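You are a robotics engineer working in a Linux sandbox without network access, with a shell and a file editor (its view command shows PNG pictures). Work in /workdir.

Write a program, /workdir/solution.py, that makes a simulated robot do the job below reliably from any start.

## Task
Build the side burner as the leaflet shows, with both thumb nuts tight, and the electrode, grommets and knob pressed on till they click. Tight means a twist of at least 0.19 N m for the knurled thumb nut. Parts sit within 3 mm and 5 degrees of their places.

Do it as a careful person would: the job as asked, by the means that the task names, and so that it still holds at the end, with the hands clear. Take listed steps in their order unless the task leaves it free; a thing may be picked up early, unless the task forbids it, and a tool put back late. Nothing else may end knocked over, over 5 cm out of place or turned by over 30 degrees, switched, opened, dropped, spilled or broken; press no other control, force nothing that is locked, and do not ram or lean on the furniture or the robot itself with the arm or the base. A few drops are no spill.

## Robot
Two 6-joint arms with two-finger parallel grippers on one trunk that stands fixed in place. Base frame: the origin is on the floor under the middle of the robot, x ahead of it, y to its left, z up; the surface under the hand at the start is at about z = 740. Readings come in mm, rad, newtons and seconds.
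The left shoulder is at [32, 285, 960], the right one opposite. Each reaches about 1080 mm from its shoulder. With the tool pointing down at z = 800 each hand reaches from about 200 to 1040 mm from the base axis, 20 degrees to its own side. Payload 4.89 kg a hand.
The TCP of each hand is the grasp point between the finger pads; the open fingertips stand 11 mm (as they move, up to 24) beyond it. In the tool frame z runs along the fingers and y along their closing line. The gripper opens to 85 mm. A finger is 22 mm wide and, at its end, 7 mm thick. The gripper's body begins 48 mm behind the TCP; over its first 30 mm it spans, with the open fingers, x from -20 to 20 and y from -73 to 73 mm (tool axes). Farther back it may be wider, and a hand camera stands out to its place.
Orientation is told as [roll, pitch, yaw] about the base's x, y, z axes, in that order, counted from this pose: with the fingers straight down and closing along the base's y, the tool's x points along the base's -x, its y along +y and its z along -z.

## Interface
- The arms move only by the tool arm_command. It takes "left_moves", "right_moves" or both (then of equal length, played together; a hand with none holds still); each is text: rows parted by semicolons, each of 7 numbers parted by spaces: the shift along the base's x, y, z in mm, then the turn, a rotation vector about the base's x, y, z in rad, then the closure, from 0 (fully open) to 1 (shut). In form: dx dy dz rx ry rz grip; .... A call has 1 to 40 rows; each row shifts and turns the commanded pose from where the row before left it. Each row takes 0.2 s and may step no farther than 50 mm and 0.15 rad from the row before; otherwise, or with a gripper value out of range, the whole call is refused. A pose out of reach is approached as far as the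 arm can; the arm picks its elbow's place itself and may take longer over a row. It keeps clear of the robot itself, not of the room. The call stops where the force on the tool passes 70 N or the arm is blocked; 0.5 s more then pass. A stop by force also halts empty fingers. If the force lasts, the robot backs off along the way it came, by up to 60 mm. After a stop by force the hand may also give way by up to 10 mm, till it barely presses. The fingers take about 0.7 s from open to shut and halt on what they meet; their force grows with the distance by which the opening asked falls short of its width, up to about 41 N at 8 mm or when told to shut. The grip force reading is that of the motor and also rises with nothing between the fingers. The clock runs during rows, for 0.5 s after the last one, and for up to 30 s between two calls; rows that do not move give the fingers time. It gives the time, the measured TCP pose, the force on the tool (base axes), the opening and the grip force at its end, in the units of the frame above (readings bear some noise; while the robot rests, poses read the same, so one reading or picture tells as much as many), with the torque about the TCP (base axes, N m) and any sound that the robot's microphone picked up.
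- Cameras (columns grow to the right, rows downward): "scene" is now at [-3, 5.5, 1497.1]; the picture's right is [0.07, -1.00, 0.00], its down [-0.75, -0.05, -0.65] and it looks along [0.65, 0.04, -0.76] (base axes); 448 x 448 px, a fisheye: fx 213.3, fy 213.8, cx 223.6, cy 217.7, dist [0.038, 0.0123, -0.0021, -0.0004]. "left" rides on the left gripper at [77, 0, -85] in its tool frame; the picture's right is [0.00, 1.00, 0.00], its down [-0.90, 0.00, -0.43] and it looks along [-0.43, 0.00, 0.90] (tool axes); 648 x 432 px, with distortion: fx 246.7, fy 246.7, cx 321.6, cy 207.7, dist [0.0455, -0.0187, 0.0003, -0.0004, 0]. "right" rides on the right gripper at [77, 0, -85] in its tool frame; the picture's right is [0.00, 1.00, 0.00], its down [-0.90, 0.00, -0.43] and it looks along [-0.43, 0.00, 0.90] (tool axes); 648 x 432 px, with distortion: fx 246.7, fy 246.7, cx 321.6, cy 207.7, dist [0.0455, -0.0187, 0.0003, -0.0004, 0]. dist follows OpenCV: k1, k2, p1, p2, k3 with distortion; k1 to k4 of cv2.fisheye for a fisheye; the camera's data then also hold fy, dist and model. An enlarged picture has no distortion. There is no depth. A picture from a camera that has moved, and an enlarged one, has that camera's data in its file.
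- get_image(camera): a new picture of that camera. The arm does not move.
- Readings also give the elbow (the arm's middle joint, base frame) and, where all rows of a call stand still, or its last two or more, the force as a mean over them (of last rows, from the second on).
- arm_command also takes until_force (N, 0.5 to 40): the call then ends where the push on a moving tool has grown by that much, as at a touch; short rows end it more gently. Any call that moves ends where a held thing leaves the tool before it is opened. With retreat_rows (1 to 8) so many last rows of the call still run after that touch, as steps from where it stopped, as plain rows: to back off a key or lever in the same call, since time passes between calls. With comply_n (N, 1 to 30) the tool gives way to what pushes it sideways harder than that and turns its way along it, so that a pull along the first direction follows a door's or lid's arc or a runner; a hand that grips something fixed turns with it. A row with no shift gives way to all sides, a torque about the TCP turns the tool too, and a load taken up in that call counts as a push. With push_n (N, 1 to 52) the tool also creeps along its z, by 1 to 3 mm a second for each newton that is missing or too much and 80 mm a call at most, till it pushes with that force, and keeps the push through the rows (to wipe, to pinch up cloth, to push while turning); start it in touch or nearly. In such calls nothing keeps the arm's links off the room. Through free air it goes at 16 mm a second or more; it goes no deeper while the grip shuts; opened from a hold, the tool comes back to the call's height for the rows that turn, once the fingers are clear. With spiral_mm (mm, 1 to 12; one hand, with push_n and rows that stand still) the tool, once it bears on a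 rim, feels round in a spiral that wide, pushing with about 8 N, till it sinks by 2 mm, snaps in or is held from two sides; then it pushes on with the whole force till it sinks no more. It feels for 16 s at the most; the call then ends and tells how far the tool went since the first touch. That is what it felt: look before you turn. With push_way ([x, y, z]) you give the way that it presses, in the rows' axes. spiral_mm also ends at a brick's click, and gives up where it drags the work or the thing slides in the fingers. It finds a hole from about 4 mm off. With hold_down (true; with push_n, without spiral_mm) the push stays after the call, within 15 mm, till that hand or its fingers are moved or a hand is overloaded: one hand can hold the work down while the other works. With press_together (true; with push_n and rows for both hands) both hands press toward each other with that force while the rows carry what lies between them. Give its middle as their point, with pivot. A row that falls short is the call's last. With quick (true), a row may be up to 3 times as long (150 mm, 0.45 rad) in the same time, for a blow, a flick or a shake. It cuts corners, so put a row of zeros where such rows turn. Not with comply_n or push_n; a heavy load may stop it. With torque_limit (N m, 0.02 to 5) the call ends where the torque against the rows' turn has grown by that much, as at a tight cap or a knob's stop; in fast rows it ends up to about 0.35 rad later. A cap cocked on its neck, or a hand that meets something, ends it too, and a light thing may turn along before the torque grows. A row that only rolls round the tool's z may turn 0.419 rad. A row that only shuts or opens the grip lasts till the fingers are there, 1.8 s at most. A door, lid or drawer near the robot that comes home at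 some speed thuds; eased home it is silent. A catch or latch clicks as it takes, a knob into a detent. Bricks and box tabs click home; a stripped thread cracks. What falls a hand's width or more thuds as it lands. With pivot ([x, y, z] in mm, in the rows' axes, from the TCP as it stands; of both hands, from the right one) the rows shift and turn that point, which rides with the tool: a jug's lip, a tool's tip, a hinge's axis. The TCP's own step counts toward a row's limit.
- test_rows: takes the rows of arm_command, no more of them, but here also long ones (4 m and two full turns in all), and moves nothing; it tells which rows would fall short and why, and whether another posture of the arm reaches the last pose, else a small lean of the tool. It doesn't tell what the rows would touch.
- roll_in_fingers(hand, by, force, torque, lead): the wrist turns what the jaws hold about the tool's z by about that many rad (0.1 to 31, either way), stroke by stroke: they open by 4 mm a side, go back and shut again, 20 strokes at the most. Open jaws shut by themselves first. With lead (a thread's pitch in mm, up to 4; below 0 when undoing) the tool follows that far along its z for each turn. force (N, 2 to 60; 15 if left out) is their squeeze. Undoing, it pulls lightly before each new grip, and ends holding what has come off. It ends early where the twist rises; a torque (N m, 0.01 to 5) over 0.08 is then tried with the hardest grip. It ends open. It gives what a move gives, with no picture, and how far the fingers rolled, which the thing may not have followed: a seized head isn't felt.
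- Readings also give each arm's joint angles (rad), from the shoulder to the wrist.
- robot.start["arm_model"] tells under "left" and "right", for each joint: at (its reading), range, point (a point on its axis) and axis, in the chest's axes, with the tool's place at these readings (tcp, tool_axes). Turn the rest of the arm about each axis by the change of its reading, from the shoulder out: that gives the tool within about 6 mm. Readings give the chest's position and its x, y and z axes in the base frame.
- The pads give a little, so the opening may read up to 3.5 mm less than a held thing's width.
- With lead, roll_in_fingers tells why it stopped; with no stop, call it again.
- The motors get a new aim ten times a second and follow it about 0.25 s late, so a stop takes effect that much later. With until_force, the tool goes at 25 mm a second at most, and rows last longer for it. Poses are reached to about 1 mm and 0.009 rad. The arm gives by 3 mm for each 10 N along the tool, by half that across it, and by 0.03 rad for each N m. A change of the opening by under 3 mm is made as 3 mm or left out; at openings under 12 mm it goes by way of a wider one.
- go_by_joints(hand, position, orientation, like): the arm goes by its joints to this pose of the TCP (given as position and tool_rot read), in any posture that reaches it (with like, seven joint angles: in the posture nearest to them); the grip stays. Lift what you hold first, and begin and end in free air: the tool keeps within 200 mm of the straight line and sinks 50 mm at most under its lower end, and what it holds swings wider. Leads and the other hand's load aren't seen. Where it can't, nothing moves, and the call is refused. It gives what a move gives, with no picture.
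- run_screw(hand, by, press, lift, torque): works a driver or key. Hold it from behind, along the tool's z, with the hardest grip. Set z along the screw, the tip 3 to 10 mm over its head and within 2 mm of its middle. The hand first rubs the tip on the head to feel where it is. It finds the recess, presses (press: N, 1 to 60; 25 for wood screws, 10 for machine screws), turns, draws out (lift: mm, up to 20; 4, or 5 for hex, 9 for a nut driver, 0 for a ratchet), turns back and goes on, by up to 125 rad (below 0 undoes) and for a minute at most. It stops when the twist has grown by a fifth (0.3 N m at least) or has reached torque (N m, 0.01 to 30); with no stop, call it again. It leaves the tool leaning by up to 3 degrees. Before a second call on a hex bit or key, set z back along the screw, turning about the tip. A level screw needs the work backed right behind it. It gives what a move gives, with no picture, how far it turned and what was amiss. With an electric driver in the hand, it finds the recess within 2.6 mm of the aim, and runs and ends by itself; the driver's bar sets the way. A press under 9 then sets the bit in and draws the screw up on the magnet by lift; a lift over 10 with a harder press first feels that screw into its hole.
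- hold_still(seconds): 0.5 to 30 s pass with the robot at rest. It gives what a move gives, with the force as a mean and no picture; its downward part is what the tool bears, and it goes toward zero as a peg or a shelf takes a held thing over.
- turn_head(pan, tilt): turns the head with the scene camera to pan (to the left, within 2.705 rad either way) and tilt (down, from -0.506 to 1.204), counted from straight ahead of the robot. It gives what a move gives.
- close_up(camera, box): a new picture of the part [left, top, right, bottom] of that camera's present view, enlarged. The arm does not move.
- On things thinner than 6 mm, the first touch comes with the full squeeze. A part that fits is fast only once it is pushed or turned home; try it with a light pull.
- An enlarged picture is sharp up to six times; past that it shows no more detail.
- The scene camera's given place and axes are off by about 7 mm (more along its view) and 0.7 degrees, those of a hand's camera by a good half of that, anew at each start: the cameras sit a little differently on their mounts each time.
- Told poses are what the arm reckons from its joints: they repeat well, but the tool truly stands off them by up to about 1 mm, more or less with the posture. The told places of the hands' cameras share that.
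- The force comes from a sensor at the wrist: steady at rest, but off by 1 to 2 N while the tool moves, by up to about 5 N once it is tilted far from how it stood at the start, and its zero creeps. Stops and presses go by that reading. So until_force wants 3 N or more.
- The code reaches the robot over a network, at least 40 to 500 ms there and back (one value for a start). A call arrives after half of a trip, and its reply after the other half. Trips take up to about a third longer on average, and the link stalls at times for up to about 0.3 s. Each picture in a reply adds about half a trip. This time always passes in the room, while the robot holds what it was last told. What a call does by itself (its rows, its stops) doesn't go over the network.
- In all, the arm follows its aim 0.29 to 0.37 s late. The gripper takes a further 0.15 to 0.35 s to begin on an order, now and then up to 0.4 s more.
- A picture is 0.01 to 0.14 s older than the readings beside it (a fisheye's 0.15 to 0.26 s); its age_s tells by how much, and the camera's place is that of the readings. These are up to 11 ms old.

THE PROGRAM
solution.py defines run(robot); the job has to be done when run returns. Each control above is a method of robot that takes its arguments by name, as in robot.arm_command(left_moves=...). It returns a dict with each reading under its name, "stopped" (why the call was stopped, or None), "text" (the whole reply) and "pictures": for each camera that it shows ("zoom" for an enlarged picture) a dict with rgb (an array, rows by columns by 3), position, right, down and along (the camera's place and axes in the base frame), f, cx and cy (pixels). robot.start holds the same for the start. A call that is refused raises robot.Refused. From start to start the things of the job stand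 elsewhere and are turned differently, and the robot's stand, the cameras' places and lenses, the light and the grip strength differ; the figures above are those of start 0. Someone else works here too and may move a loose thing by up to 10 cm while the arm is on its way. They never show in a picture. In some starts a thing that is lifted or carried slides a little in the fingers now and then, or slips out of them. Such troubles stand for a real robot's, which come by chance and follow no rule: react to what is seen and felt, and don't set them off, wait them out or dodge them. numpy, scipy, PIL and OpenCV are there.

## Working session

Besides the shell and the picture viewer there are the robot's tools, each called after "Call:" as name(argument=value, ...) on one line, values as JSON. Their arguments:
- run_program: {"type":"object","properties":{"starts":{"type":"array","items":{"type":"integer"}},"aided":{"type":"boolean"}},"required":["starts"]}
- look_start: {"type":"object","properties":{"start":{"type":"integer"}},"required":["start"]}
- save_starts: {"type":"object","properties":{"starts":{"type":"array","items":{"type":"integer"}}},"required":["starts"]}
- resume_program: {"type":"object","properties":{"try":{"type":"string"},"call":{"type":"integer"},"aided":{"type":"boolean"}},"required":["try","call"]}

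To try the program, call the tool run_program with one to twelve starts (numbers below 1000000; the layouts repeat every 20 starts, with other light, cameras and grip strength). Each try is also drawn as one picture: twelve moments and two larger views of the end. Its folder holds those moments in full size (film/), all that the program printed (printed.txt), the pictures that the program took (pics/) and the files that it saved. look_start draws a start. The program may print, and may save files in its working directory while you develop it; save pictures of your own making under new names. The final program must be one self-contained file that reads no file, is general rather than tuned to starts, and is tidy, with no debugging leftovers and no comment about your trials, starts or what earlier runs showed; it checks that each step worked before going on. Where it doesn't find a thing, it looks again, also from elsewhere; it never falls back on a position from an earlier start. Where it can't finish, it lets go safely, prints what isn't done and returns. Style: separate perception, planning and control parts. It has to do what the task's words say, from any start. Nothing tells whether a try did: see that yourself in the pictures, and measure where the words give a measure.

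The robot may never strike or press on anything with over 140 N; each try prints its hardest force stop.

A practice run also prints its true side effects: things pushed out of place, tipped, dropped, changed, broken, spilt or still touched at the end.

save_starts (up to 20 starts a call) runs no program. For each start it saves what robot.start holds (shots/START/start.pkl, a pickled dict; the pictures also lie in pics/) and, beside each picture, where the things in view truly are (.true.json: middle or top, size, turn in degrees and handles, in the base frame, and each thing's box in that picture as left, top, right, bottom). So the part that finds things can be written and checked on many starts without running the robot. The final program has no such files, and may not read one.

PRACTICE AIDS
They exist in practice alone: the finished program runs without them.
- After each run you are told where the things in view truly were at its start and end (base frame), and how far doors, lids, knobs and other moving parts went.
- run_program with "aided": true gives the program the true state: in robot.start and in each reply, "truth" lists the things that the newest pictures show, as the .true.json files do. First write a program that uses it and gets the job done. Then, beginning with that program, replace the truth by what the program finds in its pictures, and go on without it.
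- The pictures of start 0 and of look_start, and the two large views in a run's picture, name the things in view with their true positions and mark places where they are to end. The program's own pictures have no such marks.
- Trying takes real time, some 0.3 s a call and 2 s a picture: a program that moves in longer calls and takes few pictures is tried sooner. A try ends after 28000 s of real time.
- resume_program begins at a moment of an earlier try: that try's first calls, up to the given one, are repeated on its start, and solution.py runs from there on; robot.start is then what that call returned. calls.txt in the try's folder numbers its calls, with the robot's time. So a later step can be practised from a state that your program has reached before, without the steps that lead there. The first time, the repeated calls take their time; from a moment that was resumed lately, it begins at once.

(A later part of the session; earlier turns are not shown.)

```bash
cd /workdir/runs; grep -v '   @\|checkpoint' 015_start0/dbg.txt | cut -c1-260
```

```text
c3 v0 t8    ~ get_image {'camera': 'left'} taken
c5 v1 t11    ~ get_image {'camera': 'left'} taken
c7 v2 t16    ~ get_image {'camera': 'left'} taken
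c9 v3 t18    ~ get_image {'camera': 'left'} taken
c11 v4 t21    ~ get_image {'camera': 'left'} taken
c13 v5 t26    ~ get_image {'camera': 'left'} taken
c15 v6 t28    ~ get_image {'camera': 'left'} taken
c15 v7 t28 calibrated left [-2.6 -0.8 -0.3] [-0.00279 0.00576 -0.00092] [708.4 107.7 790.1] 1.591 0.57
c17 v7 t34    ~ get_image {'camera': 'left'} taken
c19 v8 t36    ~ get_image {'camera': 'left'} taken
c21 v9 t39    ~ get_image {'camera': 'left'} taken
c23 v10 t42    ~ get_image {'camera': 'left'} taken
c25 v11 t44    ~ get_image {'camera': 'left'} taken
c27 v12 t47    ~ get_image {'camera': 'left'} taken
c30 v13 t54    ~ get_image {'camera': 'right'} taken
c32 v14 t57    ~ get_image {'camera': 'right'} taken
c34 v15 t62    ~ get_image {'camera': 'right'} taken
c36 v16 t64    ~ get_image {'camera': 'right'} taken
c38 v17 t67    ~ get_image {'camera': 'right'} taken
c40 v18 t72    ~ get_image {'camera': 'right'} taken
c42 v19 t74    ~ get_image {'camera': 'right'} taken
c42 v20 t74 calibrated right [-3.6 -1.4 -7.0] [0.00533 -0.00295 -0.0043] [709.2 109.1 789.8] 1.59 0.587
c44 v20 t81    ~ get_image {'camera': 'right'} taken
c46 v21 t84    ~ get_image {'camera': 'right'} taken
c48 v22 t86    ~ get_image {'camera': 'right'} taken
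c50 v23 t89    ~ get_image {'camera': 'right'} taken
c52 v24 t92    ~ get_image {'camera': 'right'} taken
c54 v25 t94    ~ get_image {'camera': 'right'} taken
c54 v26 t94 scene leaf[1000.0 91.0 872.0]T0.0s0.60 boar[659.0 -211.0 753.0]T0.0s0.90 supp[800.0 561.0 768.0]T0.0s0.61 guar[814.0 -228.0 768.0]T0.0s0.53 guar[917.0 -402.0 768.0]T0.0s0.50 base[670.0 351.0 751.0]T0.0s0.64 ring[464.0 246.0 749.0]T0.0s0.52 cap[509.
c57 v26 t131    ~ close_up {'camera': 'left', 'box': [240, 123, 401, 231]} 4.05 times; it has an f, cx and cy of its own
c59 v27 t134    ~ close_up {'camera': 'left', 'box': [322, 24, 508, 147]} 3.55 times; it has an f, cx and cy of its own
c59 v28 t134 studied l burner base [670.1 350.6 751.0] moved [-0.2 -0.1 0.0] tilt 0. yaw 64.9 s 0.717 TRUE [0.9 1.4 0.0] 0 -115. (740. 762.)
c59 v28 t134 == transfer burner base left cost 3.392 grasp [667.4 351.8 767.4] (-0.438 [0.0 0.0 0.0]) put [706.2 109.0 817.1] (0.019 [0.0 0.0 0.0]) seat
c61 v28 t137    ~ close_up {'camera': 'left', 'box': [219, 139, 427, 277]} 3.14 times; it has an f, cx and cy of its own
c61 v29 t137     confirm [-0.06 0.1 0.0] 0.72 0.57
c63 v29 t144 gripped l d [0.5 -0.0126 0.8] r [-0.00633 0.00298 -0.00266] F [0.2 0.2 0.7] w 54. g [40.9]
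c66 v29 t149    ~ close_up {'camera': 'left', 'box': [164, 157, 485, 371]} 2.05 times; it has an f, cx and cy of its own
c66 v30 t149     held ([-0.1 0.09 1.1] 0.007 868 0.33) ([-0.2 0.09 1.0] 0.028 1227 0.33)
c66 v30 t149 held l burner base [709.3 108.7 834.0] moved [0.1 0.094 -1.1] tilt 0.3 yaw 91.1 s 1. TRUE [-0.3 1.3 -0.0298] 0 -89. (823. 846.)
c67 v30 t149    ~ get_image {'camera': 'left'} taken
c68 v31 t149    ~ close_up {'camera': 'left', 'box': [154, 115, 495, 343]} 1.93 times; it has an f, cx and cy of its own
c68 v32 t149     pan [-1.1 -1.2 0.0] 0.001 0.63 [0.1 0.2 0.0] 0.79
c70 v32 t152    ~ get_image {'camera': 'left'} taken
c70 v33 t152 over l d [0.3 -0.1 24.3] r [-0.0041 0.00533 -0.00313] F [0.2 -0.2 -0.3] w 54. g [41.0]
c71 v33 t156    ~ arm_command {'until_force': 5.0} stopped in row 16 (left hand): FORCE
c71 v33 t156 touched l d [0.5 -0.00151 0.2] r [-0.00497 -0.00169 -0.00215] F [-0.1 -0.7 0.4] w 54. g [41.1]
c74 v33 t160    ~ close_up {'camera': 'left', 'box': [212, 132, 435, 281]} 2.93 times; it has an f, cx and cy of its own
c74 v34 t160 built l burner base [708.2 108.0 800.8] moved [0.0 0.0 0.0] tilt 0. yaw 91.2 s 1. TRUE [0.8 1.0 0.2] 0 -89. (790. 812.)
c76 v34 t163    ~ close_up {'camera': 'left', 'box': [269, 146, 377, 218]} 6.01 times; it has an f, cx and cy of its own
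c78 v35 t165    ~ close_up {'camera': 'left', 'box': [364, 49, 480, 127]} 5.67 times; it has an f, cx and cy of its own
c78 v36 t165 studied l thumb nut [553.7 151.0 747.3] moved [-0.2 0.4 0.0] tilt 0. yaw 0. s 0.639 TRUE [0.3 1.0 -0.3] 0 -54. (740. 755.)
c78 v36 t165 == transfer thumb nut left cost 3.32 grasp [553.7 151.0 767.6] (-0.262 [0.0 0.0 0.0]) put [709.5 46.0 821.4] (-0.765 [0.0 0.0 0.0]) seat
c80 v36 t169    ~ close_up {'camera': 'left', 'box': [269, 168, 377, 240]} 6.01 times; it has an f, cx and cy of its own
c80 v37 t169     confirm [0.1 -0.3 0.0] 0.71 0.77
c82 v37 t175 gripped l d [0.2 -0.0383 -0.1] r [-0.00142 0.00245 0.0048] F [0.3 -0.2 0.3] w 24.4 g [40.7]
c85 v37 t180    ~ close_up {'camera': 'left', 'box': [262, 215, 387, 299]} 5.20 times; it has an f, cx and cy of its own
c85 v38 t180     held ([-0.4 0.06 0.9] 0.004 -6 -0.02) ([-0.8 0.1 1.2] 0.065 7 0.02)
c85 v38 t180 held l thumb nut [710.1 46.4 829.3] moved [0.4 -0.2 -0.9] tilt 0.2 yaw -28.5 s 1. TRUE [-0.1 1.6 1.7] 0 -83. (823. 838.)
c86 v38 t180    ~ get_image {'camera': 'left'} taken
c87 v39 t180    ~ close_up {'camera': 'left', 'box': [206, 150, 440, 306]} 2.79 times; it has an f, cx and cy of its own
c87 v40 t180     pan [0.08 -0.2 0.0] 0.001 0.46 [-0.0 0.03 0.0] 0.66
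c89 v40 t183    ~ get_image {'camera': 'left'} taken
c89 v41 t183 over l d [-0.4 0.3 20.4] r [0.00402 0.00133 0.000575] F [0.4 -0.3 -0.2] w 24.4 g [40.8]
c90 v41 t186    ~ arm_command {'until_force': 5.0} stopped in row 9 (left hand): FORCE
c90 v41 t186 touched l d [0.6 -0.7 5.2] r [-0.0045 0.00252 0.00055] F [-0.3 -0.1 0.2] w 24.4 g [40.9]
c91 v41 t250    ~ roll_in_fingers {'hand': 'left', 'by': 31.0, 'lead': 1.0, 'torque': 0.3} fingers rolled: 17.977 | strokes: 7
c91 v41 t250 rolled l d [-0.2 -0.4 3.5] r [0.00158 0.0179 -2.3] F [0.2 -0.3 0.0] w 37.2 g [0.0]
c92 v41 t314    ~ roll_in_fingers {'hand': 'left', 'by': 31.0, 'lead': 1.0, 'torque': 0.3} fingers rolled: 15.708 | strokes: 6
c92 v41 t314 rolled l d [0.029 -0.2 1.3] r [0.00639 0.00447 -2.3] F [-0.3 -0.4 0.1] w 37.2 g [0.1]
c93 v41 t350    ~ roll_in_fingers {'hand': 'left', 'by': 31.0, 'lead': 1.0, 'torque': 0.3} fingers rolled: 3.979 | strokes: 4 | stopped: the twist at the wrist rose to the torque asked for
c93 v41 t350 rolled l d [0.4 -0.4 0.4] r [0.0112 0.00654 0.6] F [-0.4 -0.4 0.3] w 36.3 g [0.1]
c96 v41 t353    ~ close_up {'camera': 'left', 'box': [269, 167, 377, 239]} 6.01 times; it has an f, cx and cy of its own
c96 v42 t353 built l thumb nut [709.6 45.9 801.1] moved [0.0 0.0 0.0] tilt 0. yaw 91.2 s 1. TRUE [0.4 1.1 -0.0507] 0 -114. (794. 809.)
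c99 v42 t363    ~ close_up {'camera': 'right', 'box': [272, 149, 380, 221]} 6.01 times; it has an f, cx and cy of its own
c101 v43 t365    ~ close_up {'camera': 'right', 'box': [367, 59, 477, 133]} 5.97 times; it has an f, cx and cy of its own
c101 v44 t365 studied r thumb nut [744.7 -373.7 747.3] moved [0.6 -0.2 0.0] tilt 0. yaw 0. s 0.603 TRUE [-0.7 -0.3 -0.3] 0 -167. (740. 755.)
c101 v44 t365 == transfer thumb nut right cost 4.978 grasp [744.7 -373.7 767.6] (0. [0.0 0.0 0.0]) put [707.0 169.8 821.4] (0.807 [0.0 0.0 0.0]) seat
c103 v44 t369    ~ close_up {'camera': 'right', 'box': [273, 171, 381, 243]} 6.01 times; it has an f, cx and cy of its own
c103 v45 t369     confirm [-0.2 -0.06 0.0] 0.69 0.73
c105 v45 t376 gripped r d [1.0 -0.6 -0.0679] r [-0.0 0.007 0.002] F [0.0 -0.1 0.9] w 24.4 g [40.8]
c108 v45 t382    ~ close_up {'camera': 'right', 'box': [269, 218, 388, 298]} 5.46 times; it has an f, cx and cy of its own
c108 v46 t382     held ([-0.2 -0.09 1.1] 0.049 7 0.02) ([-0.6 -0.06 1.6] 0.048 6 0.02)
c108 v46 t382 held r thumb nut [707.4 168.9 829.4] moved [0.2 0.0782 -1.1] tilt 2.9 yaw 46. s 1. TRUE [-1.4 -0.9 1.6] 1 -120. (823. 839.)
c109 v46 t382    ~ get_image {'camera': 'right'} taken
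c110 v47 t382    ~ close_up {'camera': 'right', 'box': [217, 156, 440, 305]} 2.93 times; it has an f, cx and cy of its own
c110 v48 t382     pan [1.2 1.2 0.0] -0.003 0.47 [0.1 -0.06 0.0] 0.68
c112 v48 t385    ~ get_image {'camera': 'right'} taken
c112 v49 t385 over r d [0.3 0.4 20.6] r [-0.00252 -0.0 0.0] F [0.3 -0.6 0.3] w 24.4 g [40.8]
c113 v49 t388    ~ arm_command {'until_force': 5.0} stopped in row 9 (right hand): FORCE
c113 v49 t388 touched r d [-0.0854 0.6 5.1] r [-0.00257 0.00248 -0.00169] F [0.4 -0.4 0.5] w 24.4 g [40.9]
c114 v49 t455    ~ roll_in_fingers {'hand': 'right', 'by': 31.0, 'lead': 1.0, 'torque': 0.3} fingers rolled: 18.5 | strokes: 7
c114 v49 t455 rolled r d [-1.1 -0.4 2.2] r [0.1 0.0775 -2.8] F [0.3 -1.1 0.4] w 36.3 g [0.2]
c115 v49 t518    ~ roll_in_fingers {'hand': 'right', 'by': 31.0, 'lead': 1.0, 'torque': 0.3} fingers rolled: 15.708 | strokes: 6
c115 v49 t518 rolled r d [-1.0 -0.3 -0.6] r [0.0977 0.0684 -2.8] F [0.2 -0.8 -0.3] w 36.3 g [0.1]
c116 v49 t555    ~ roll_in_fingers {'hand': 'right', 'by': 31.0, 'lead': 1.0, 'torque': 0.3} fingers rolled: 3.979 | strokes: 4 | stopped: the twist at the wrist rose to the torque asked for
c116 v49 t555 rolled r d [-0.8 0.0428 -0.5] r [-0.0339 -0.0129 0.5] F [0.3 -0.7 0.2] w 36.3 g [0.1]
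c119 v49 t558    ~ close_up {'camera': 'right', 'box': [273, 170, 381, 242]} 6.01 times; it has an f, cx and cy of its own
c119 v50 t558 built r thumb nut [708.5 171.0 801.1] moved [0.0 0.0 0.0] tilt 0. yaw 91.1 s 1. TRUE [-1.5 -0.0253 -0.0507] 0 -151. (794. 809.)
c121 v50 t562    ~ close_up {'camera': 'right', 'box': [271, 147, 379, 219]} 6.01 times; it has an f, cx and cy of its own
c123 v51 t564    ~ close_up {'camera': 'right', 'box': [353, 50, 486, 139]} 4.96 times; it has an f, cx and cy of its own
c123 v52 t564 studied r electrode [781.3 -121.7 746.0] moved [-0.0933 0.3 0.0] tilt 90. yaw 51.3 s 0.614 TRUE [-0.3 -0.3 0.0] 90 -129. (740. 752.)
c123 v52 t564 == transfer electrode right cost 3.668 grasp [781.0 -122.1 766.9] (0.895 [0.0 0.0 0.0]) put [480.0 59.5 766.9] (1.571 [0.0 0.0 0.0]) table
c125 v52 t575    ~ close_up {'camera': 'right', 'box': [273, 168, 381, 240]} 6.01 times; it has an f, cx and cy of its own
c125 v53 t575     confirm [0.1 0.2 0.0] 0.79 0.66
c127 v53 t582 gripped r d [0.3 -0.2 0.4] r [-0.00156 0.00125 -0.0011] F [0.5 0.3 0.5] w 12. g [41.2]
c130 v53 t588    ~ close_up {'camera': 'right', 'box': [258, 206, 399, 300]} 4.61 times; it has an f, cx and cy of its own
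c130 v54 t588     held ([0.3 -0.06 0.3] 0.01 189 0.54) ([0.4 -0.07 0.2] 0.012 176 0.51)
c130 v54 t588 held r electrode [479.9 59.8 771.2] moved [0.0591 -0.3 -0.3] tilt 90.6 yaw -111.2 s 1. TRUE [-0.9 0.2 -0.2] 90 -174. (765. 777.)
c132 v54 t590    ~ get_image {'camera': 'right'} taken
c132 v55 t590 over r d [-0.5 -0.2 11.9] r [-0.00318 -0.003 0.0] F [-0.3 -0.7 0.6] w 12. g [41.2]
c133 v55 t593    ~ arm_command {'until_force': 5.0} stopped in row 9 (right hand): FORCE
c133 v55 t593 touched r d [0.0695 0.2 0.3] r [-0.00318 0.004 0.0] F [0.8 0.3 1.3] w 12. g [40.7]
c137 v55 t599    ~ close_up {'camera': 'right', 'box': [271, 147, 379, 219]} 6.01 times; it has an f, cx and cy of its own
c139 v56 t602    ~ close_up {'camera': 'right', 'box': [357, 53, 481, 136]} 5.32 times; it has an f, cx and cy of its own
c139 v57 t602 studied r electrode [480.4 60.3 746.0] moved [0.4 0.3 0.0] tilt 90. yaw 90.2 s 0.64 TRUE [-0.4 -0.3 0.0] 90 0. (740. 752.)
c142 v57 t614    ~ close_up {'camera': 'left', 'box': [269, 145, 377, 217]} 6.01 times; it has an f, cx and cy of its own
c144 v58 t617    ~ close_up {'camera': 'left', 'box': [360, 49, 481, 130]} 5.45 times; it has an f, cx and cy of its own
c144 v59 t617 studied l electrode [479.5 59.2 746.0] moved [-1.0 -1.0 0.0] tilt 90. yaw 90.1 s 0.64 TRUE [0.5 0.8 0.0] 90 0. (740. 752.)
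c144 v59 t617 == transfer electrode left cost 13.422 grasp [479.5 77.9 763.6] (1.572 [-1.1 -0.00101 0.0]) put [768.7 119.0 819.5] (-2.599 [-0.3 0.4 0.0]) seat
c146 v59 t625    ~ close_up {'camera': 'left', 'box': [269, 213, 377, 285]} 6.01 times; it has an f, cx and cy of its own
c146 v60 t625     confirm [0.06 -0.6 0.0] 0.79 0.69
c148 v60 t632 gripped l d [0.2 -0.4 -0.6] r [-0.0 0.00199 0.00077] F [-1.1 -0.5 1.0] w 12. g [40.3]
c152 v60 t644    ~ close_up {'camera': 'left', 'box': [248, 209, 401, 312]} 4.25 times; it has an f, cx and cy of its own
c152 v61 t644     held ([-0.5 -0.09 -0.2] -0.002 77 0.16) ([-0.2 -0.09 -0.6] -0.007 85 0.18)
c152 v61 t644 held l electrode [752.3 107.6 831.3] moved [-0.3 -0.1 0.4] tilt 0.3 yaw -148.9 s 1. TRUE [0.7 1.4 0.7] 0 32. (812. 852.)
c153 v61 t644    ~ get_image {'camera': 'left'} taken
c154 v62 t644    ~ close_up {'camera': 'left', 'box': [192, 125, 452, 298]} 2.52 times; it has an f, cx and cy of its own
c154 v63 t644     pan [-1.7 -1.6 0.0] 0.005 0.55 [-0.05 -0.06 0.0] 0.58
c156 v63 t647    ~ get_image {'camera': 'left'} taken
c156 v64 t647 over l d [0.2 -0.0633 21.0] r [-0.00329 0.0 -0.0] F [1.1 -1.1 2.8] w 12. g [40.7]
c157 v64 t650    ~ arm_command {'until_force': 5.0} stopped in row 9 (left hand): FORCE
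c157 v64 t650 touched l d [-0.081 0.1 8.3] r [-0.00255 0.000868 -0.000514] F [0.4 -1.0 2.6] w 12. g [40.6]
c158 v64 t654    ~ arm_command {'push_n': 10.0, 'push_way': [0.0, 0.0, -1.0], 'spiral_mm': 3.0} the left tool went since the first touch: [-0.7, -0.4, -8.4] | heard: snap | stopped in row 2 (left hand): it sank and bears again, or is held from two sides; the c
c158 v64 t654 spiral l d [-0.8 0.0367 -0.2] r [-0.0093 0.0155 -0.00251] F [0.1 -1.7 3.7] w 12. g [40.5]
c159 v64 t657 pressed l d [-0.4 0.1 -2.4] r [-0.0195 0.0257 -0.0] F [-4.9 -1.1 35.9] w 12. g [41.3]
c162 v64 t661    ~ close_up {'camera': 'left', 'box': [268, 152, 379, 226]} 5.85 times; it has an f, cx and cy of its own
c162 v65 t661 built l electrode [751.9 108.4 800.8] moved [0.0 0.0 0.0] tilt 0. yaw 91.3 s 1. TRUE [0.1 1.6 0.2] 0 32. (781. 821.)
c165 v65 t674    ~ close_up {'camera': 'right', 'box': [273, 150, 381, 222]} 6.01 times; it has an f, cx and cy of its own
c167 v66 t677    ~ close_up {'camera': 'right', 'box': [369, 61, 477, 133]} 6.11 times; it has an f, cx and cy of its own
c167 v67 t677 studied r grommet [831.1 -129.4 749.5] moved [-0.1 -0.0275 0.0] tilt 0. yaw 0. s 0.844 TRUE [-1.1 -0.6 -0.5] 0 -153. (740. 759.)
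c167 v67 t677 == transfer grommet right cost 4.774 grasp [831.1 -129.4 773.3] (1.309 [0.0 0.0 0.0]) put [779.5 39.0 816.0] (0.547 [0.0 0.0 0.0]) seat
c169 v67 t681    ~ close_up {'camera': 'right', 'box': [273, 170, 381, 242]} 6.01 times; it has an f, cx and cy of its own
c169 v68 t681     confirm [0.2 0.07 0.0] 0.75 0.85
c171 v68 t689 gripped r d [-0.3 0.6 0.5] r [-0.00103 -0.00387 0.003] F [-0.5 -0.3 0.3] w 14.5 g [13.9]
c174 v68 t693    ~ close_up {'camera': 'right', 'box': [275, 220, 383, 292]} 6.01 times; it has an f, cx and cy of its own
c174 v69 t693     held ([-0.02 -0.6 1.4] 0.03 224 0.55) ([-3.0 -0.1 5.8] 0.046 258 0.64)
c174 v69 t693 held r grommet [779.3 39.1 820.3] moved [0.3 -0.5 -1.4] tilt 1.6 yaw -43.1 s 1. TRUE [-1.3 -0.0996 0.7] 0 163. (811. 831.)
c175 v69 t693    ~ get_image {'camera': 'right'} taken
c176 v70 t693    ~ close_up {'camera': 'right', 'box': [222, 159, 431, 298]} 3.12 times; it has an f, cx and cy of its own
< truncated lines 151-207 >
...2 -0.9 -0.5] 0 176. (740. 759.)
c233 v93 t808 == transfer grommet right cost 3.357 grasp [560.2 -282.1 773.3] (0.262 [0.0 0.0 0.0]) put [640.7 37.7 816.0] (0.021 [0.0 0.0 0.0]) seat
c235 v93 t812    ~ close_up {'camera': 'right', 'box': [273, 170, 381, 242]} 6.01 times; it has an f, cx and cy of its own
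c235 v94 t812     confirm [0.07 -0.4 0.0] 0.74 0.83
c237 v94 t818 gripped r d [0.0956 -0.4 0.0964] r [-0.00142 -0.00245 -0.0018] F [0.2 -0.3 0.8] w 13.7 g [10.7]
c240 v94 t824    ~ close_up {'camera': 'right', 'box': [275, 220, 383, 292]} 6.01 times; it has an f, cx and cy of its own
c240 v95 t824     held ([-0.2 0.2 1.3] 0.036 234 0.6) ([-2.5 0.2 4.7] 0.045 241 0.62)
c240 v95 t824 held r grommet [640.3 37.7 819.8] moved [0.2 0.2 -1.3] tilt 2.3 yaw -13.8 s 1. TRUE [-1.3 -0.7 1.2] 1 158. (811. 830.)
c241 v95 t824    ~ get_image {'camera': 'right'} taken
c242 v96 t824    ~ close_up {'camera': 'right', 'box': [224, 160, 432, 299]} 3.14 times; it has an f, cx and cy of its own
c242 v97 t824     pan [-0.3 -0.04 0.0] 0.004 0.56 [-0.3 0.08 0.0] 0.74
c244 v97 t826    ~ get_image {'camera': 'right'} taken
c244 v98 t826 over r d [0.3 -0.0642 19.3] r [0.0 -0.00773 -0.000633] F [0.5 -0.8 0.5] w 15.5 g [16.9]
c245 v98 t830    ~ arm_command {'until_force': 5.0} stopped in row 13 (right hand): FORCE
c245 v98 t830 touched r d [0.4 0.2 0.6] r [-0.0 0.00126 -0.000633] F [0.8 -0.9 2.0] w 16.8 g [23.3]
c246 v98 t833    ~ arm_command {'push_n': 36.0, 'push_way': [0.0, 0.0, -1.0]} heard: snap
c246 v98 t833 pressed r d [0.5 0.2 -2.0] r [0.0 -0.00574 -0.000633] F [-5.6 -5.7 35.9] w 17.2 g [23.9]
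c249 v98 t838    ~ close_up {'camera': 'right', 'box': [273, 168, 381, 240]} 6.01 times; it has an f, cx and cy of its own
c249 v99 t838 built r grommet [640.4 37.5 792.3] moved [0.0 0.0 0.0] tilt 0. yaw 91.4 s 1. TRUE [-0.4 -0.5 0.7] 0 159. (783. 802.)
c252 v99 t847    ~ close_up {'camera': 'left', 'box': [251, 133, 395, 229]} 4.52 times; it has an f, cx and cy of its own
c254 v100 t850    ~ close_up {'camera': 'left', 'box': [330, 23, 517, 148]} 3.54 times; it has an f, cx and cy of its own
c254 v101 t850 studied l flame ring [464.1 246.6 749.0] moved [-0.2 0.2 0.0] tilt 0. yaw 0. s 0.465 TRUE [-0.1 1.4 0.0] 0 9. (740. 758.)
c254 v101 t850 == transfer flame ring left cost 2.912 grasp [461.1 248.3 767.2] (-0.524 [0.0 0.0 0.0]) put [705.6 110.9 833.0] (-0.499 [0.0 0.0 0.0]) seat
c256 v101 t853    ~ close_up {'camera': 'left', 'box': [258, 165, 388, 251]} 5.00 times; it has an f, cx and cy of its own
c256 v102 t853     confirm [-0.4 0.2 0.0] 0.63 0.48
c258 v102 t859 gripped l d [0.7 -0.4 0.4] r [-0.00146 0.00547 -0.00139] F [0.4 -1.1 1.0] w 57.1 g [40.9]
c261 v102 t864    ~ close_up {'camera': 'left', 'box': [222, 195, 428, 332]} 3.17 times; it has an f, cx and cy of its own
c261 v103 t864     held ([1.0 -0.05 -0.3] -0.001 807 0.55) ([1.1 -0.06 -0.3] 0.003 794 0.54)
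c261 v103 t864 held l flame ring [708.0 109.8 843.5] moved [-0.9 0.5 0.3] tilt 0.1 yaw 1.5 s 1. TRUE [1.0 0.2 -0.5] 0 11. (833. 852.)
c262 v103 t864    ~ get_image {'camera': 'left'} taken
c263 v104 t864    ~ close_up {'camera': 'left', 'box': [171, 132, 476, 336]} 2.16 times; it has an f, cx and cy of its own
c263 v105 t864     pan [-0.8 -1.3 0.0] -0.001 0.54 [0.3 -0.1 0.0] 0.62
c265 v105 t867    ~ get_image {'camera': 'left'} taken
c265 v106 t867 over l d [0.2 -0.0624 18.0] r [0.00234 0.0 -0.0] F [0.3 -1.3 -1.7] w 57.1 g [40.6]
c266 v106 t871    ~ arm_command {'until_force': 5.0} stopped in row 12 (left hand): FORCE
c266 v106 t871 touched l d [-0.3 -0.2 1.2] r [-0.00476 0.00171 -0.0] F [0.5 -1.2 -1.3] w 57.1 g [41.4]
c269 v106 t875    ~ close_up {'camera': 'left', 'box': [247, 155, 401, 258]} 4.22 times; it has an f, cx and cy of its own
c269 v107 t875 built l flame ring [708.1 107.8 814.8] moved [0.0 0.0 0.0] tilt 0. yaw 91.3 s 1. TRUE [0.9 0.2 0.2] 0 11. (806. 824.)
c271 v107 t878    ~ close_up {'camera': 'left', 'box': [251, 132, 394, 228]} 4.55 times; it has an f, cx and cy of its own
c273 v108 t881    ~ close_up {'camera': 'left', 'box': [329, 23, 516, 148]} 3.54 times; it has an f, cx and cy of its own
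c273 v109 t881 studied l burner cap [508.2 439.0 747.5] moved [-0.6 -0.2 0.0] tilt 0. yaw 0. s 0.718 TRUE [0.8 1.0 -0.5] 0 -65. (740. 755.)
c273 v109 t881 == transfer burner cap left cost 5.111 grasp [508.2 439.0 766.5] (0. [0.0 0.0 0.0]) put [708.1 107.8 844.3] (-0.5 [0.0 0.0 0.0]) seat
c275 v109 t884    ~ close_up {'camera': 'left', 'box': [259, 160, 387, 245]} 5.08 times; it has an f, cx and cy of its own
c275 v110 t884     confirm [0.08 -0.03 0.0] 0.71 0.72
c277 v110 t891 gripped l d [0.5 -0.3 0.6] r [0.002 0.0 0.003] F [0.5 -1.1 1.0] w 58. g [41.4]
c280 v110 t896    ~ close_up {'camera': 'left', 'box': [224, 188, 426, 322]} 3.23 times; it has an f, cx and cy of its own
c280 v111 t896     held ([0.3 -0.01 0.9] 0.003 932 0.72) ([0.2 -0.0 1.0] 0.001 940 0.72)
c280 v111 t896 held l burner cap [708.1 107.2 852.0] moved [-0.3 0.1 -0.9] tilt 0.2 yaw -28.4 s 1. TRUE [-0.1 0.8 -0.0392] 0 -94. (844. 860.)
c281 v111 t896    ~ get_image {'camera': 'left'} taken
c282 v112 t896    ~ close_up {'camera': 'left', 'box': [172, 125, 478, 329]} 2.15 times; it has an f, cx and cy of its own
c282 v113 t896     pan [-0.4 0.2 0.0] -0. 0.57 [0.3 -0.2 0.0] 0.6
c284 v113 t899    ~ get_image {'camera': 'left'} taken
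c284 v114 t899 over l d [0.075 0.7 18.2] r [0.00329 -0.00441 -0.00974] F [0.7 -1.5 -1.3] w 58. g [41.3]
c285 v114 t903    ~ arm_command {'until_force': 5.0} stopped in row 13 (left hand): FORCE
c285 v114 t903 touched l d [-0.1 -0.0167 0.3] r [0.00352 0.00231 -0.000754] F [0.2 -1.2 1.1] w 58. g [40.6]
c288 v114 t907    ~ close_up {'camera': 'left', 'box': [247, 151, 399, 252]} 4.28 times; it has an f, cx and cy of its own
c288 v115 t907 built l burner cap [708.0 107.8 825.3] moved [0.0 0.0 0.0] tilt 0. yaw 91.3 s 1. TRUE [0.00755 1.2 -0.3] 0 -94. (818. 833.)
c290 v115 t911    ~ close_up {'camera': 'left', 'box': [181, 87, 448, 265]} 2.46 times; it has an f, cx and cy of its own
c292 v116 t914    ~ close_up {'camera': 'left', 'box': [218, 227, 416, 359]} 3.30 times; it has an f, cx and cy of its own
c292 v117 t914 studied l pan support [800.0 560.8 767.5] moved [0.0919 0.2 0.0] tilt 0. yaw 20.5 s 0.708 TRUE [-0.0442 1.2 -0.5] 0 111. (740. 795.)
c292 v117 t914 == transfer pan support left cost 3.67 grasp [770.8 574.0 807.9] (-0.427 [0.0 0.0 0.0]) put [684.8 129.9 862.6] (-0.762 [0.0 0.0 0.0]) seat
c294 v117 t919    ~ close_up {'camera': 'left', 'box': [138, 90, 508, 337]} 1.78 times; it has an f, cx and cy of its own
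c294 v118 t919     confirm [-0.9 0.02 0.0] 0.52 0.71
c296 v118 t925 gripped l d [-0.2 -0.5 0.2] r [0.000999 -0.00265 0.00511] F [0.4 -0.9 0.3] w 6.1 g [40.7]
c299 v118 t931    ~ close_up {'camera': 'left', 'box': [67, 85, 580, 428]} 1.29 times; it has an f, cx and cy of its own
c299 v119 t931     held ([-0.7 0.3 0.7] -0.003 4371 0.66) ([-0.6 0.1 1.1] 0.02 3615 0.54)
c299 v119 t931 held l pan support [708.7 107.5 850.4] moved [0.7 -0.3 -0.7] tilt 0.2 yaw 1.5 s 1. TRUE [-0.7 0.5 0.6] 0 91. (823. 879.)
c300 v119 t931    ~ get_image {'camera': 'left'} taken
c301 v120 t931    ~ close_up {'camera': 'left', 'box': [44, 49, 601, 420]} 1.18 times; it has an f, cx and cy of its own
c301 v121 t931     pan [0.2 -0.02 0.0] 0.001 0.52 [-0.04 0.04 0.0] 0.56
c303 v121 t935    ~ get_image {'camera': 'left'} taken
c303 v122 t935 over l d [0.0111 0.5 19.0] r [0.00211 -0.00359 0.00221] F [0.7 -1.2 -5.2] w 6.1 g [40.6]
c304 v122 t939    ~ arm_command {'until_force': 5.0} stopped in row 13 (left hand): FORCE
c304 v122 t939 touched l d [0.1 0.5 -1.1] r [-0.000718 -0.00366 0.00222] F [0.7 -1.4 -4.7] w 6.1 g [40.5]
c307 v122 t943    ~ close_up {'camera': 'left', 'box': [127, 85, 517, 345]} 1.70 times; it has an f, cx and cy of its own
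c307 v123 t943 built l pan support [708.1 107.9 822.3] moved [0.0 0.0 0.0] tilt 0. yaw 91.4 s 1. TRUE [-0.1 1.1 -0.3] 0 91. (794. 849.)
c310 v123 t952    ~ close_up {'camera': 'right', 'box': [228, 133, 415, 258]} 3.49 times; it has an f, cx and cy of its own
c312 v124 t955    ~ close_up {'camera': 'right', 'box': [309, 30, 538, 183]} 2.89 times; it has an f, cx and cy of its own
c312 v125 t955 studied r wind guard [814.1 -227.9 767.5] moved [-0.3 -0.2 0.0] tilt 0. yaw 119.3 s 0.929 TRUE [0.9 -1.1 -0.5] 0 -151. (740. 795.)
c312 v125 t955 == transfer wind guard right cost 5.694 grasp [857.9 -260.8 796.7] (0.512 [0.0 0.0 0.0]) put [636.5 218.1 846.5] (-3.117 [0.0 0.0 0.0]) seat
c314 v125 t959    ~ close_up {'camera': 'right', 'box': [274, 97, 512, 256]} 2.76 times; it has an f, cx and cy of its own
c314 v126 t959     confirm [0.03 -0.06 0.0] 0.93 0.63
c316 v126 t965 gripped r d [0.2 0.3 -0.1] r [0.0 0.0 -0.00367] F [0.5 -0.5 1.0] w 2.7 g [36.2]
c319 v126 t974    ~ close_up {'camera': 'right', 'box': [241, 93, 611, 339]} 1.79 times; it has an f, cx and cy of its own
c319 v127 t974     held [0.00159 0.00154 0.00311] 0. 0.365
c319 v127 t974 held r wind guard [661.0 168.2 851.3] moved [0.0 -0.00154 -0.0] tilt 0.2 yaw -88.8 s 1. TRUE [-1.0 0.8 -0.3] 0 1. (824. 879.)
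c320 v127 t974    ~ get_image {'camera': 'right'} taken
c321 v128 t974    ~ close_up {'camera': 'right', 'box': [200, 57, 610, 330]} 1.61 times; it has an f, cx and cy of its own
c321 v129 t974     pan [0.8 1.4 0.0] -0.005 0.5 [0.2 -0.1 0.0] 0.55
c323 v129 t977    ~ get_image {'camera': 'right'} taken
c323 v130 t977 over r d [-0.1 0.2 24.0] r [0.0 -0.00406 0.00122] F [0.0 -1.2 -0.1] w 2.7 g [36.1]
c324 v130 t982    ~ arm_command {'until_force': 5.0} stopped in row 16 (right hand): FORCE
c324 v130 t982 touched r d [-0.2 0.3 0.2] r [-0.0 0.00194 -0.00178] F [0.0 -0.6 1.4] w 2.7 g [36.4]
c327 v130 t985    ~ close_up {'camera': 'right', 'box': [263, 89, 523, 262]} 2.53 times; it has an f, cx and cy of its own
c327 v131 t985 built r wind guard [661.0 170.0 817.3] moved [0.0 0.0 0.0] tilt 0. yaw -88.9 s 1. TRUE [-1.0 1.0 -0.3] 0 1. (790. 845.)
c329 v131 t992    ~ close_up {'camera': 'right', 'box': [230, 100, 475, 264]} 2.67 times; it has an f, cx and cy of its own
c331 v132 t994    ~ close_up {'camera': 'right', 'box': [160, 178, 373, 320]} 3.08 times; it has an f, cx and cy of its own
c331 v133 t994 studied r wind guard [917.1 -402.4 767.5] moved [0.4 -0.1 0.0] tilt 0. yaw -119.7 s 0.901 TRUE [-1.1 0.4 -0.5] 0 -30. (740. 795.)
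c331 v133 t994 == transfer wind guard right cost 4.651 grasp [884.5 -358.3 796.7] (-2.09 [0.0 0.0 0.0]) put [642.3 -4.3 846.5] (0.019 [0.0 0.0 0.0]) seat
c333 v133 t1000    ~ close_up {'camera': 'right', 'box': [293, 153, 513, 299]} 3.00 times; it has an f, cx and cy of its own
c333 v134 t1000     confirm [0.3 -0.2 0.0] 0.93 0.63
c335 v134 t1007 gripped r d [-0.4 -0.5 0.6] r [0.0 0.000868 -0.00105] F [0.2 -0.6 1.2] w 2.7 g [36.7]
c338 v134 t1015    ~ close_up {'camera': 'right', 'box': [283, 169, 615, 390]} 1.98 times; it has an f, cx and cy of its own
c338 v135 t1015     held [0.6 0.0364 0.5] -0.002 0.714
c338 v135 t1015 held r wind guard [662.5 45.5 851.7] moved [-0.6 0.0281 -0.4] tilt 0.3 yaw 0.9 s 1. TRUE [-1.5 -1.5 0.3] 0 91. (824. 879.)
c339 v135 t1015    ~ get_image {'camera': 'right'} taken
c340 v136 t1015    ~ close_up {'camera': 'right', 'box': [226, 118, 614, 376]} 1.70 times; it has an f, cx and cy of its own
c340 v137 t1015     pan [-0.01 -0.07 0.0] 0.006 0.46 [-0.1 -0.01 0.0] 0.5
c342 v137 t1018    ~ get_image {'camera': 'right'} taken
c342 v138 t1018 over r d [0.4 -0.1 23.7] r [-0.00495 -0.0022 -0.00147] F [0.2 -1.3 -0.4] w 2.7 g [35.9]
c343 v138 t1022    ~ arm_command {'until_force': 5.0} stopped in row 16 (right hand): FORCE
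c343 v138 t1022 touched r d [-0.3 0.6 -0.0364] r [0.00305 -0.002 -0.00248] F [-0.1 -0.5 1.4] w 2.7 g [35.8]
c346 v138 t1026    ~ close_up {'camera': 'right', 'box': [281, 144, 523, 306]} 2.71 times; it has an f, cx and cy of its own
c346 v139 t1026 built r wind guard [663.7 45.9 817.3] moved [0.0 0.0 0.0] tilt 0. yaw 1.5 s 1. TRUE [-1.7 -0.9 -0.3] 0 91. (790. 845.)
c348 v139 t1029    ~ close_up {'camera': 'right', 'box': [269, 145, 383, 220]} 5.70 times; it has an f, cx and cy of its own
c350 v140 t1031    ~ close_up {'camera': 'right', 'box': [355, 52, 485, 138]} 5.07 times; it has an f, cx and cy of its own
c350 v141 t1031 studied r knob [554.5 -98.4 753.2] moved [1.4 -0.5 0.0] tilt 0. yaw 26.7 s 0.275 TRUE [-1.5 0.4 -0.2] 0 29. (740. 767.)
c353 v141 t1044    ~ close_up {'camera': 'left', 'box': [264, 140, 381, 218]} 5.55 times; it has an f, cx and cy of its own
c355 v142 t1046    ~ close_up {'camera': 'left', 'box': [352, 42, 488, 133]} 4.85 times; it has an f, cx and cy of its own
c355 v143 t1046 studied l knob [553.9 -99.0 753.2] moved [-0.7 -0.7 0.0] tilt 0. yaw 27.8 s 0.21 TRUE [-0.9 1.0 -0.2] 0 29. (740. 767.)
c355 v143 t1046 == transfer knob left cost 3.837 grasp [553.9 -99.1 769.8] (-1.085 [0.0 0.0 0.0]) put [824.0 186.9 822.6] (0.025 [0.0 0.0 0.0]) seat
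c357 v143 t1050    ~ close_up {'camera': 'left', 'box': [269, 167, 377, 239]} 6.01 times; it has an f, cx and cy of its own
c357 v144 t1050     confirm [-0.2 0.2 0.0] 0.29 0.27
c359 v144 t1057 gripped l d [-0.4 0.0669 1.0] r [-0.00317 0.00172 -0.000945] F [0.7 -1.1 0.7] w 38.4 g [41.1]
c362 v144 t1063    ~ close_up {'camera': 'left', 'box': [236, 198, 413, 316]} 3.68 times; it has an f, cx and cy of its own
c362 v145 t1063     held ([2.1 0.03 -2.2] -0.028 831 0.57) ([2.5 -0.02 -2.6] -0.032 820 0.57)
c362 v145 t1063 held l knob [821.0 187.4 845.1] moved [-2.2 -0.0215 2.2] tilt 1.8 yaw 91.5 s 1. TRUE [3.0 0.6 -3.1] 0 93. (829. 855.)
c363 v145 t1063    ~ get_image {'camera': 'left'} taken
c364 v146 t1063    ~ close_up {'camera': 'left', 'box': [192, 135, 454, 309]} 2.50 times; it has an f, cx and cy of its own
c364 v147 t1063     pan [-1.2 -1.6 0.0] 0.001 0.54 [0.2 0.01 0.0] 0.77
c366 v147 t1067    ~ get_image {'camera': 'left'} taken
c366 v148 t1067 over l d [0.0828 -0.1 25.9] r [-0.00193 -0.00251 -0.0] F [0.6 -1.1 0.1] w 38.4 g [40.9]
c367 v148 t1070    ~ arm_command {'until_force': 5.0} stopped in row 8 (left hand): FORCE
c367 v148 t1070 touched l d [-1.0 -0.2 15.6] r [-0.00204 0.00149 -0.0] F [-2.3 -0.8 1.4] w 38.4 g [40.9]
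c368 v148 t1073    ~ arm_command {'push_n': 10.0, 'push_way': [0.0, 0.0, -1.0], 'spiral_mm': 3.0} the left tool went since the first touch: [-1.4, 0.1, -10.6] | stopped in row 2 (left hand): it sank and bears again, or is held from two sides; the commanded pos
c368 v148 t1073 spiral l d [-2.0 0.0508 5.1] r [-0.00255 -0.0175 -0.00144] F [0.2 -0.5 1.4] w 38.4 g [40.9]
c369 v148 t1076    ~ arm_command {'push_n': 36.0, 'push_way': [0.0, 0.0, -1.0]} heard: snap
c369 v148 t1076 pressed l d [-0.4 -0.3 -5.0] r [-0.00134 -0.0265 -0.00347] F [-3.6 0.3 27.8] w 38.4 g [40.6]
c372 v148 t1080    ~ close_up {'camera': 'left', 'box': [259, 161, 389, 248]} 5.00 times; it has an f, cx and cy of its own
c372 v149 t1080 built l knob [822.9 185.5 806.0] moved [0.0 0.0 0.0] tilt 0. yaw 91.5 s 1. TRUE [0.1 0.5 -0.000715] 0 93. (793. 820.)
c373 v149 t1086 end real 1221.181
```

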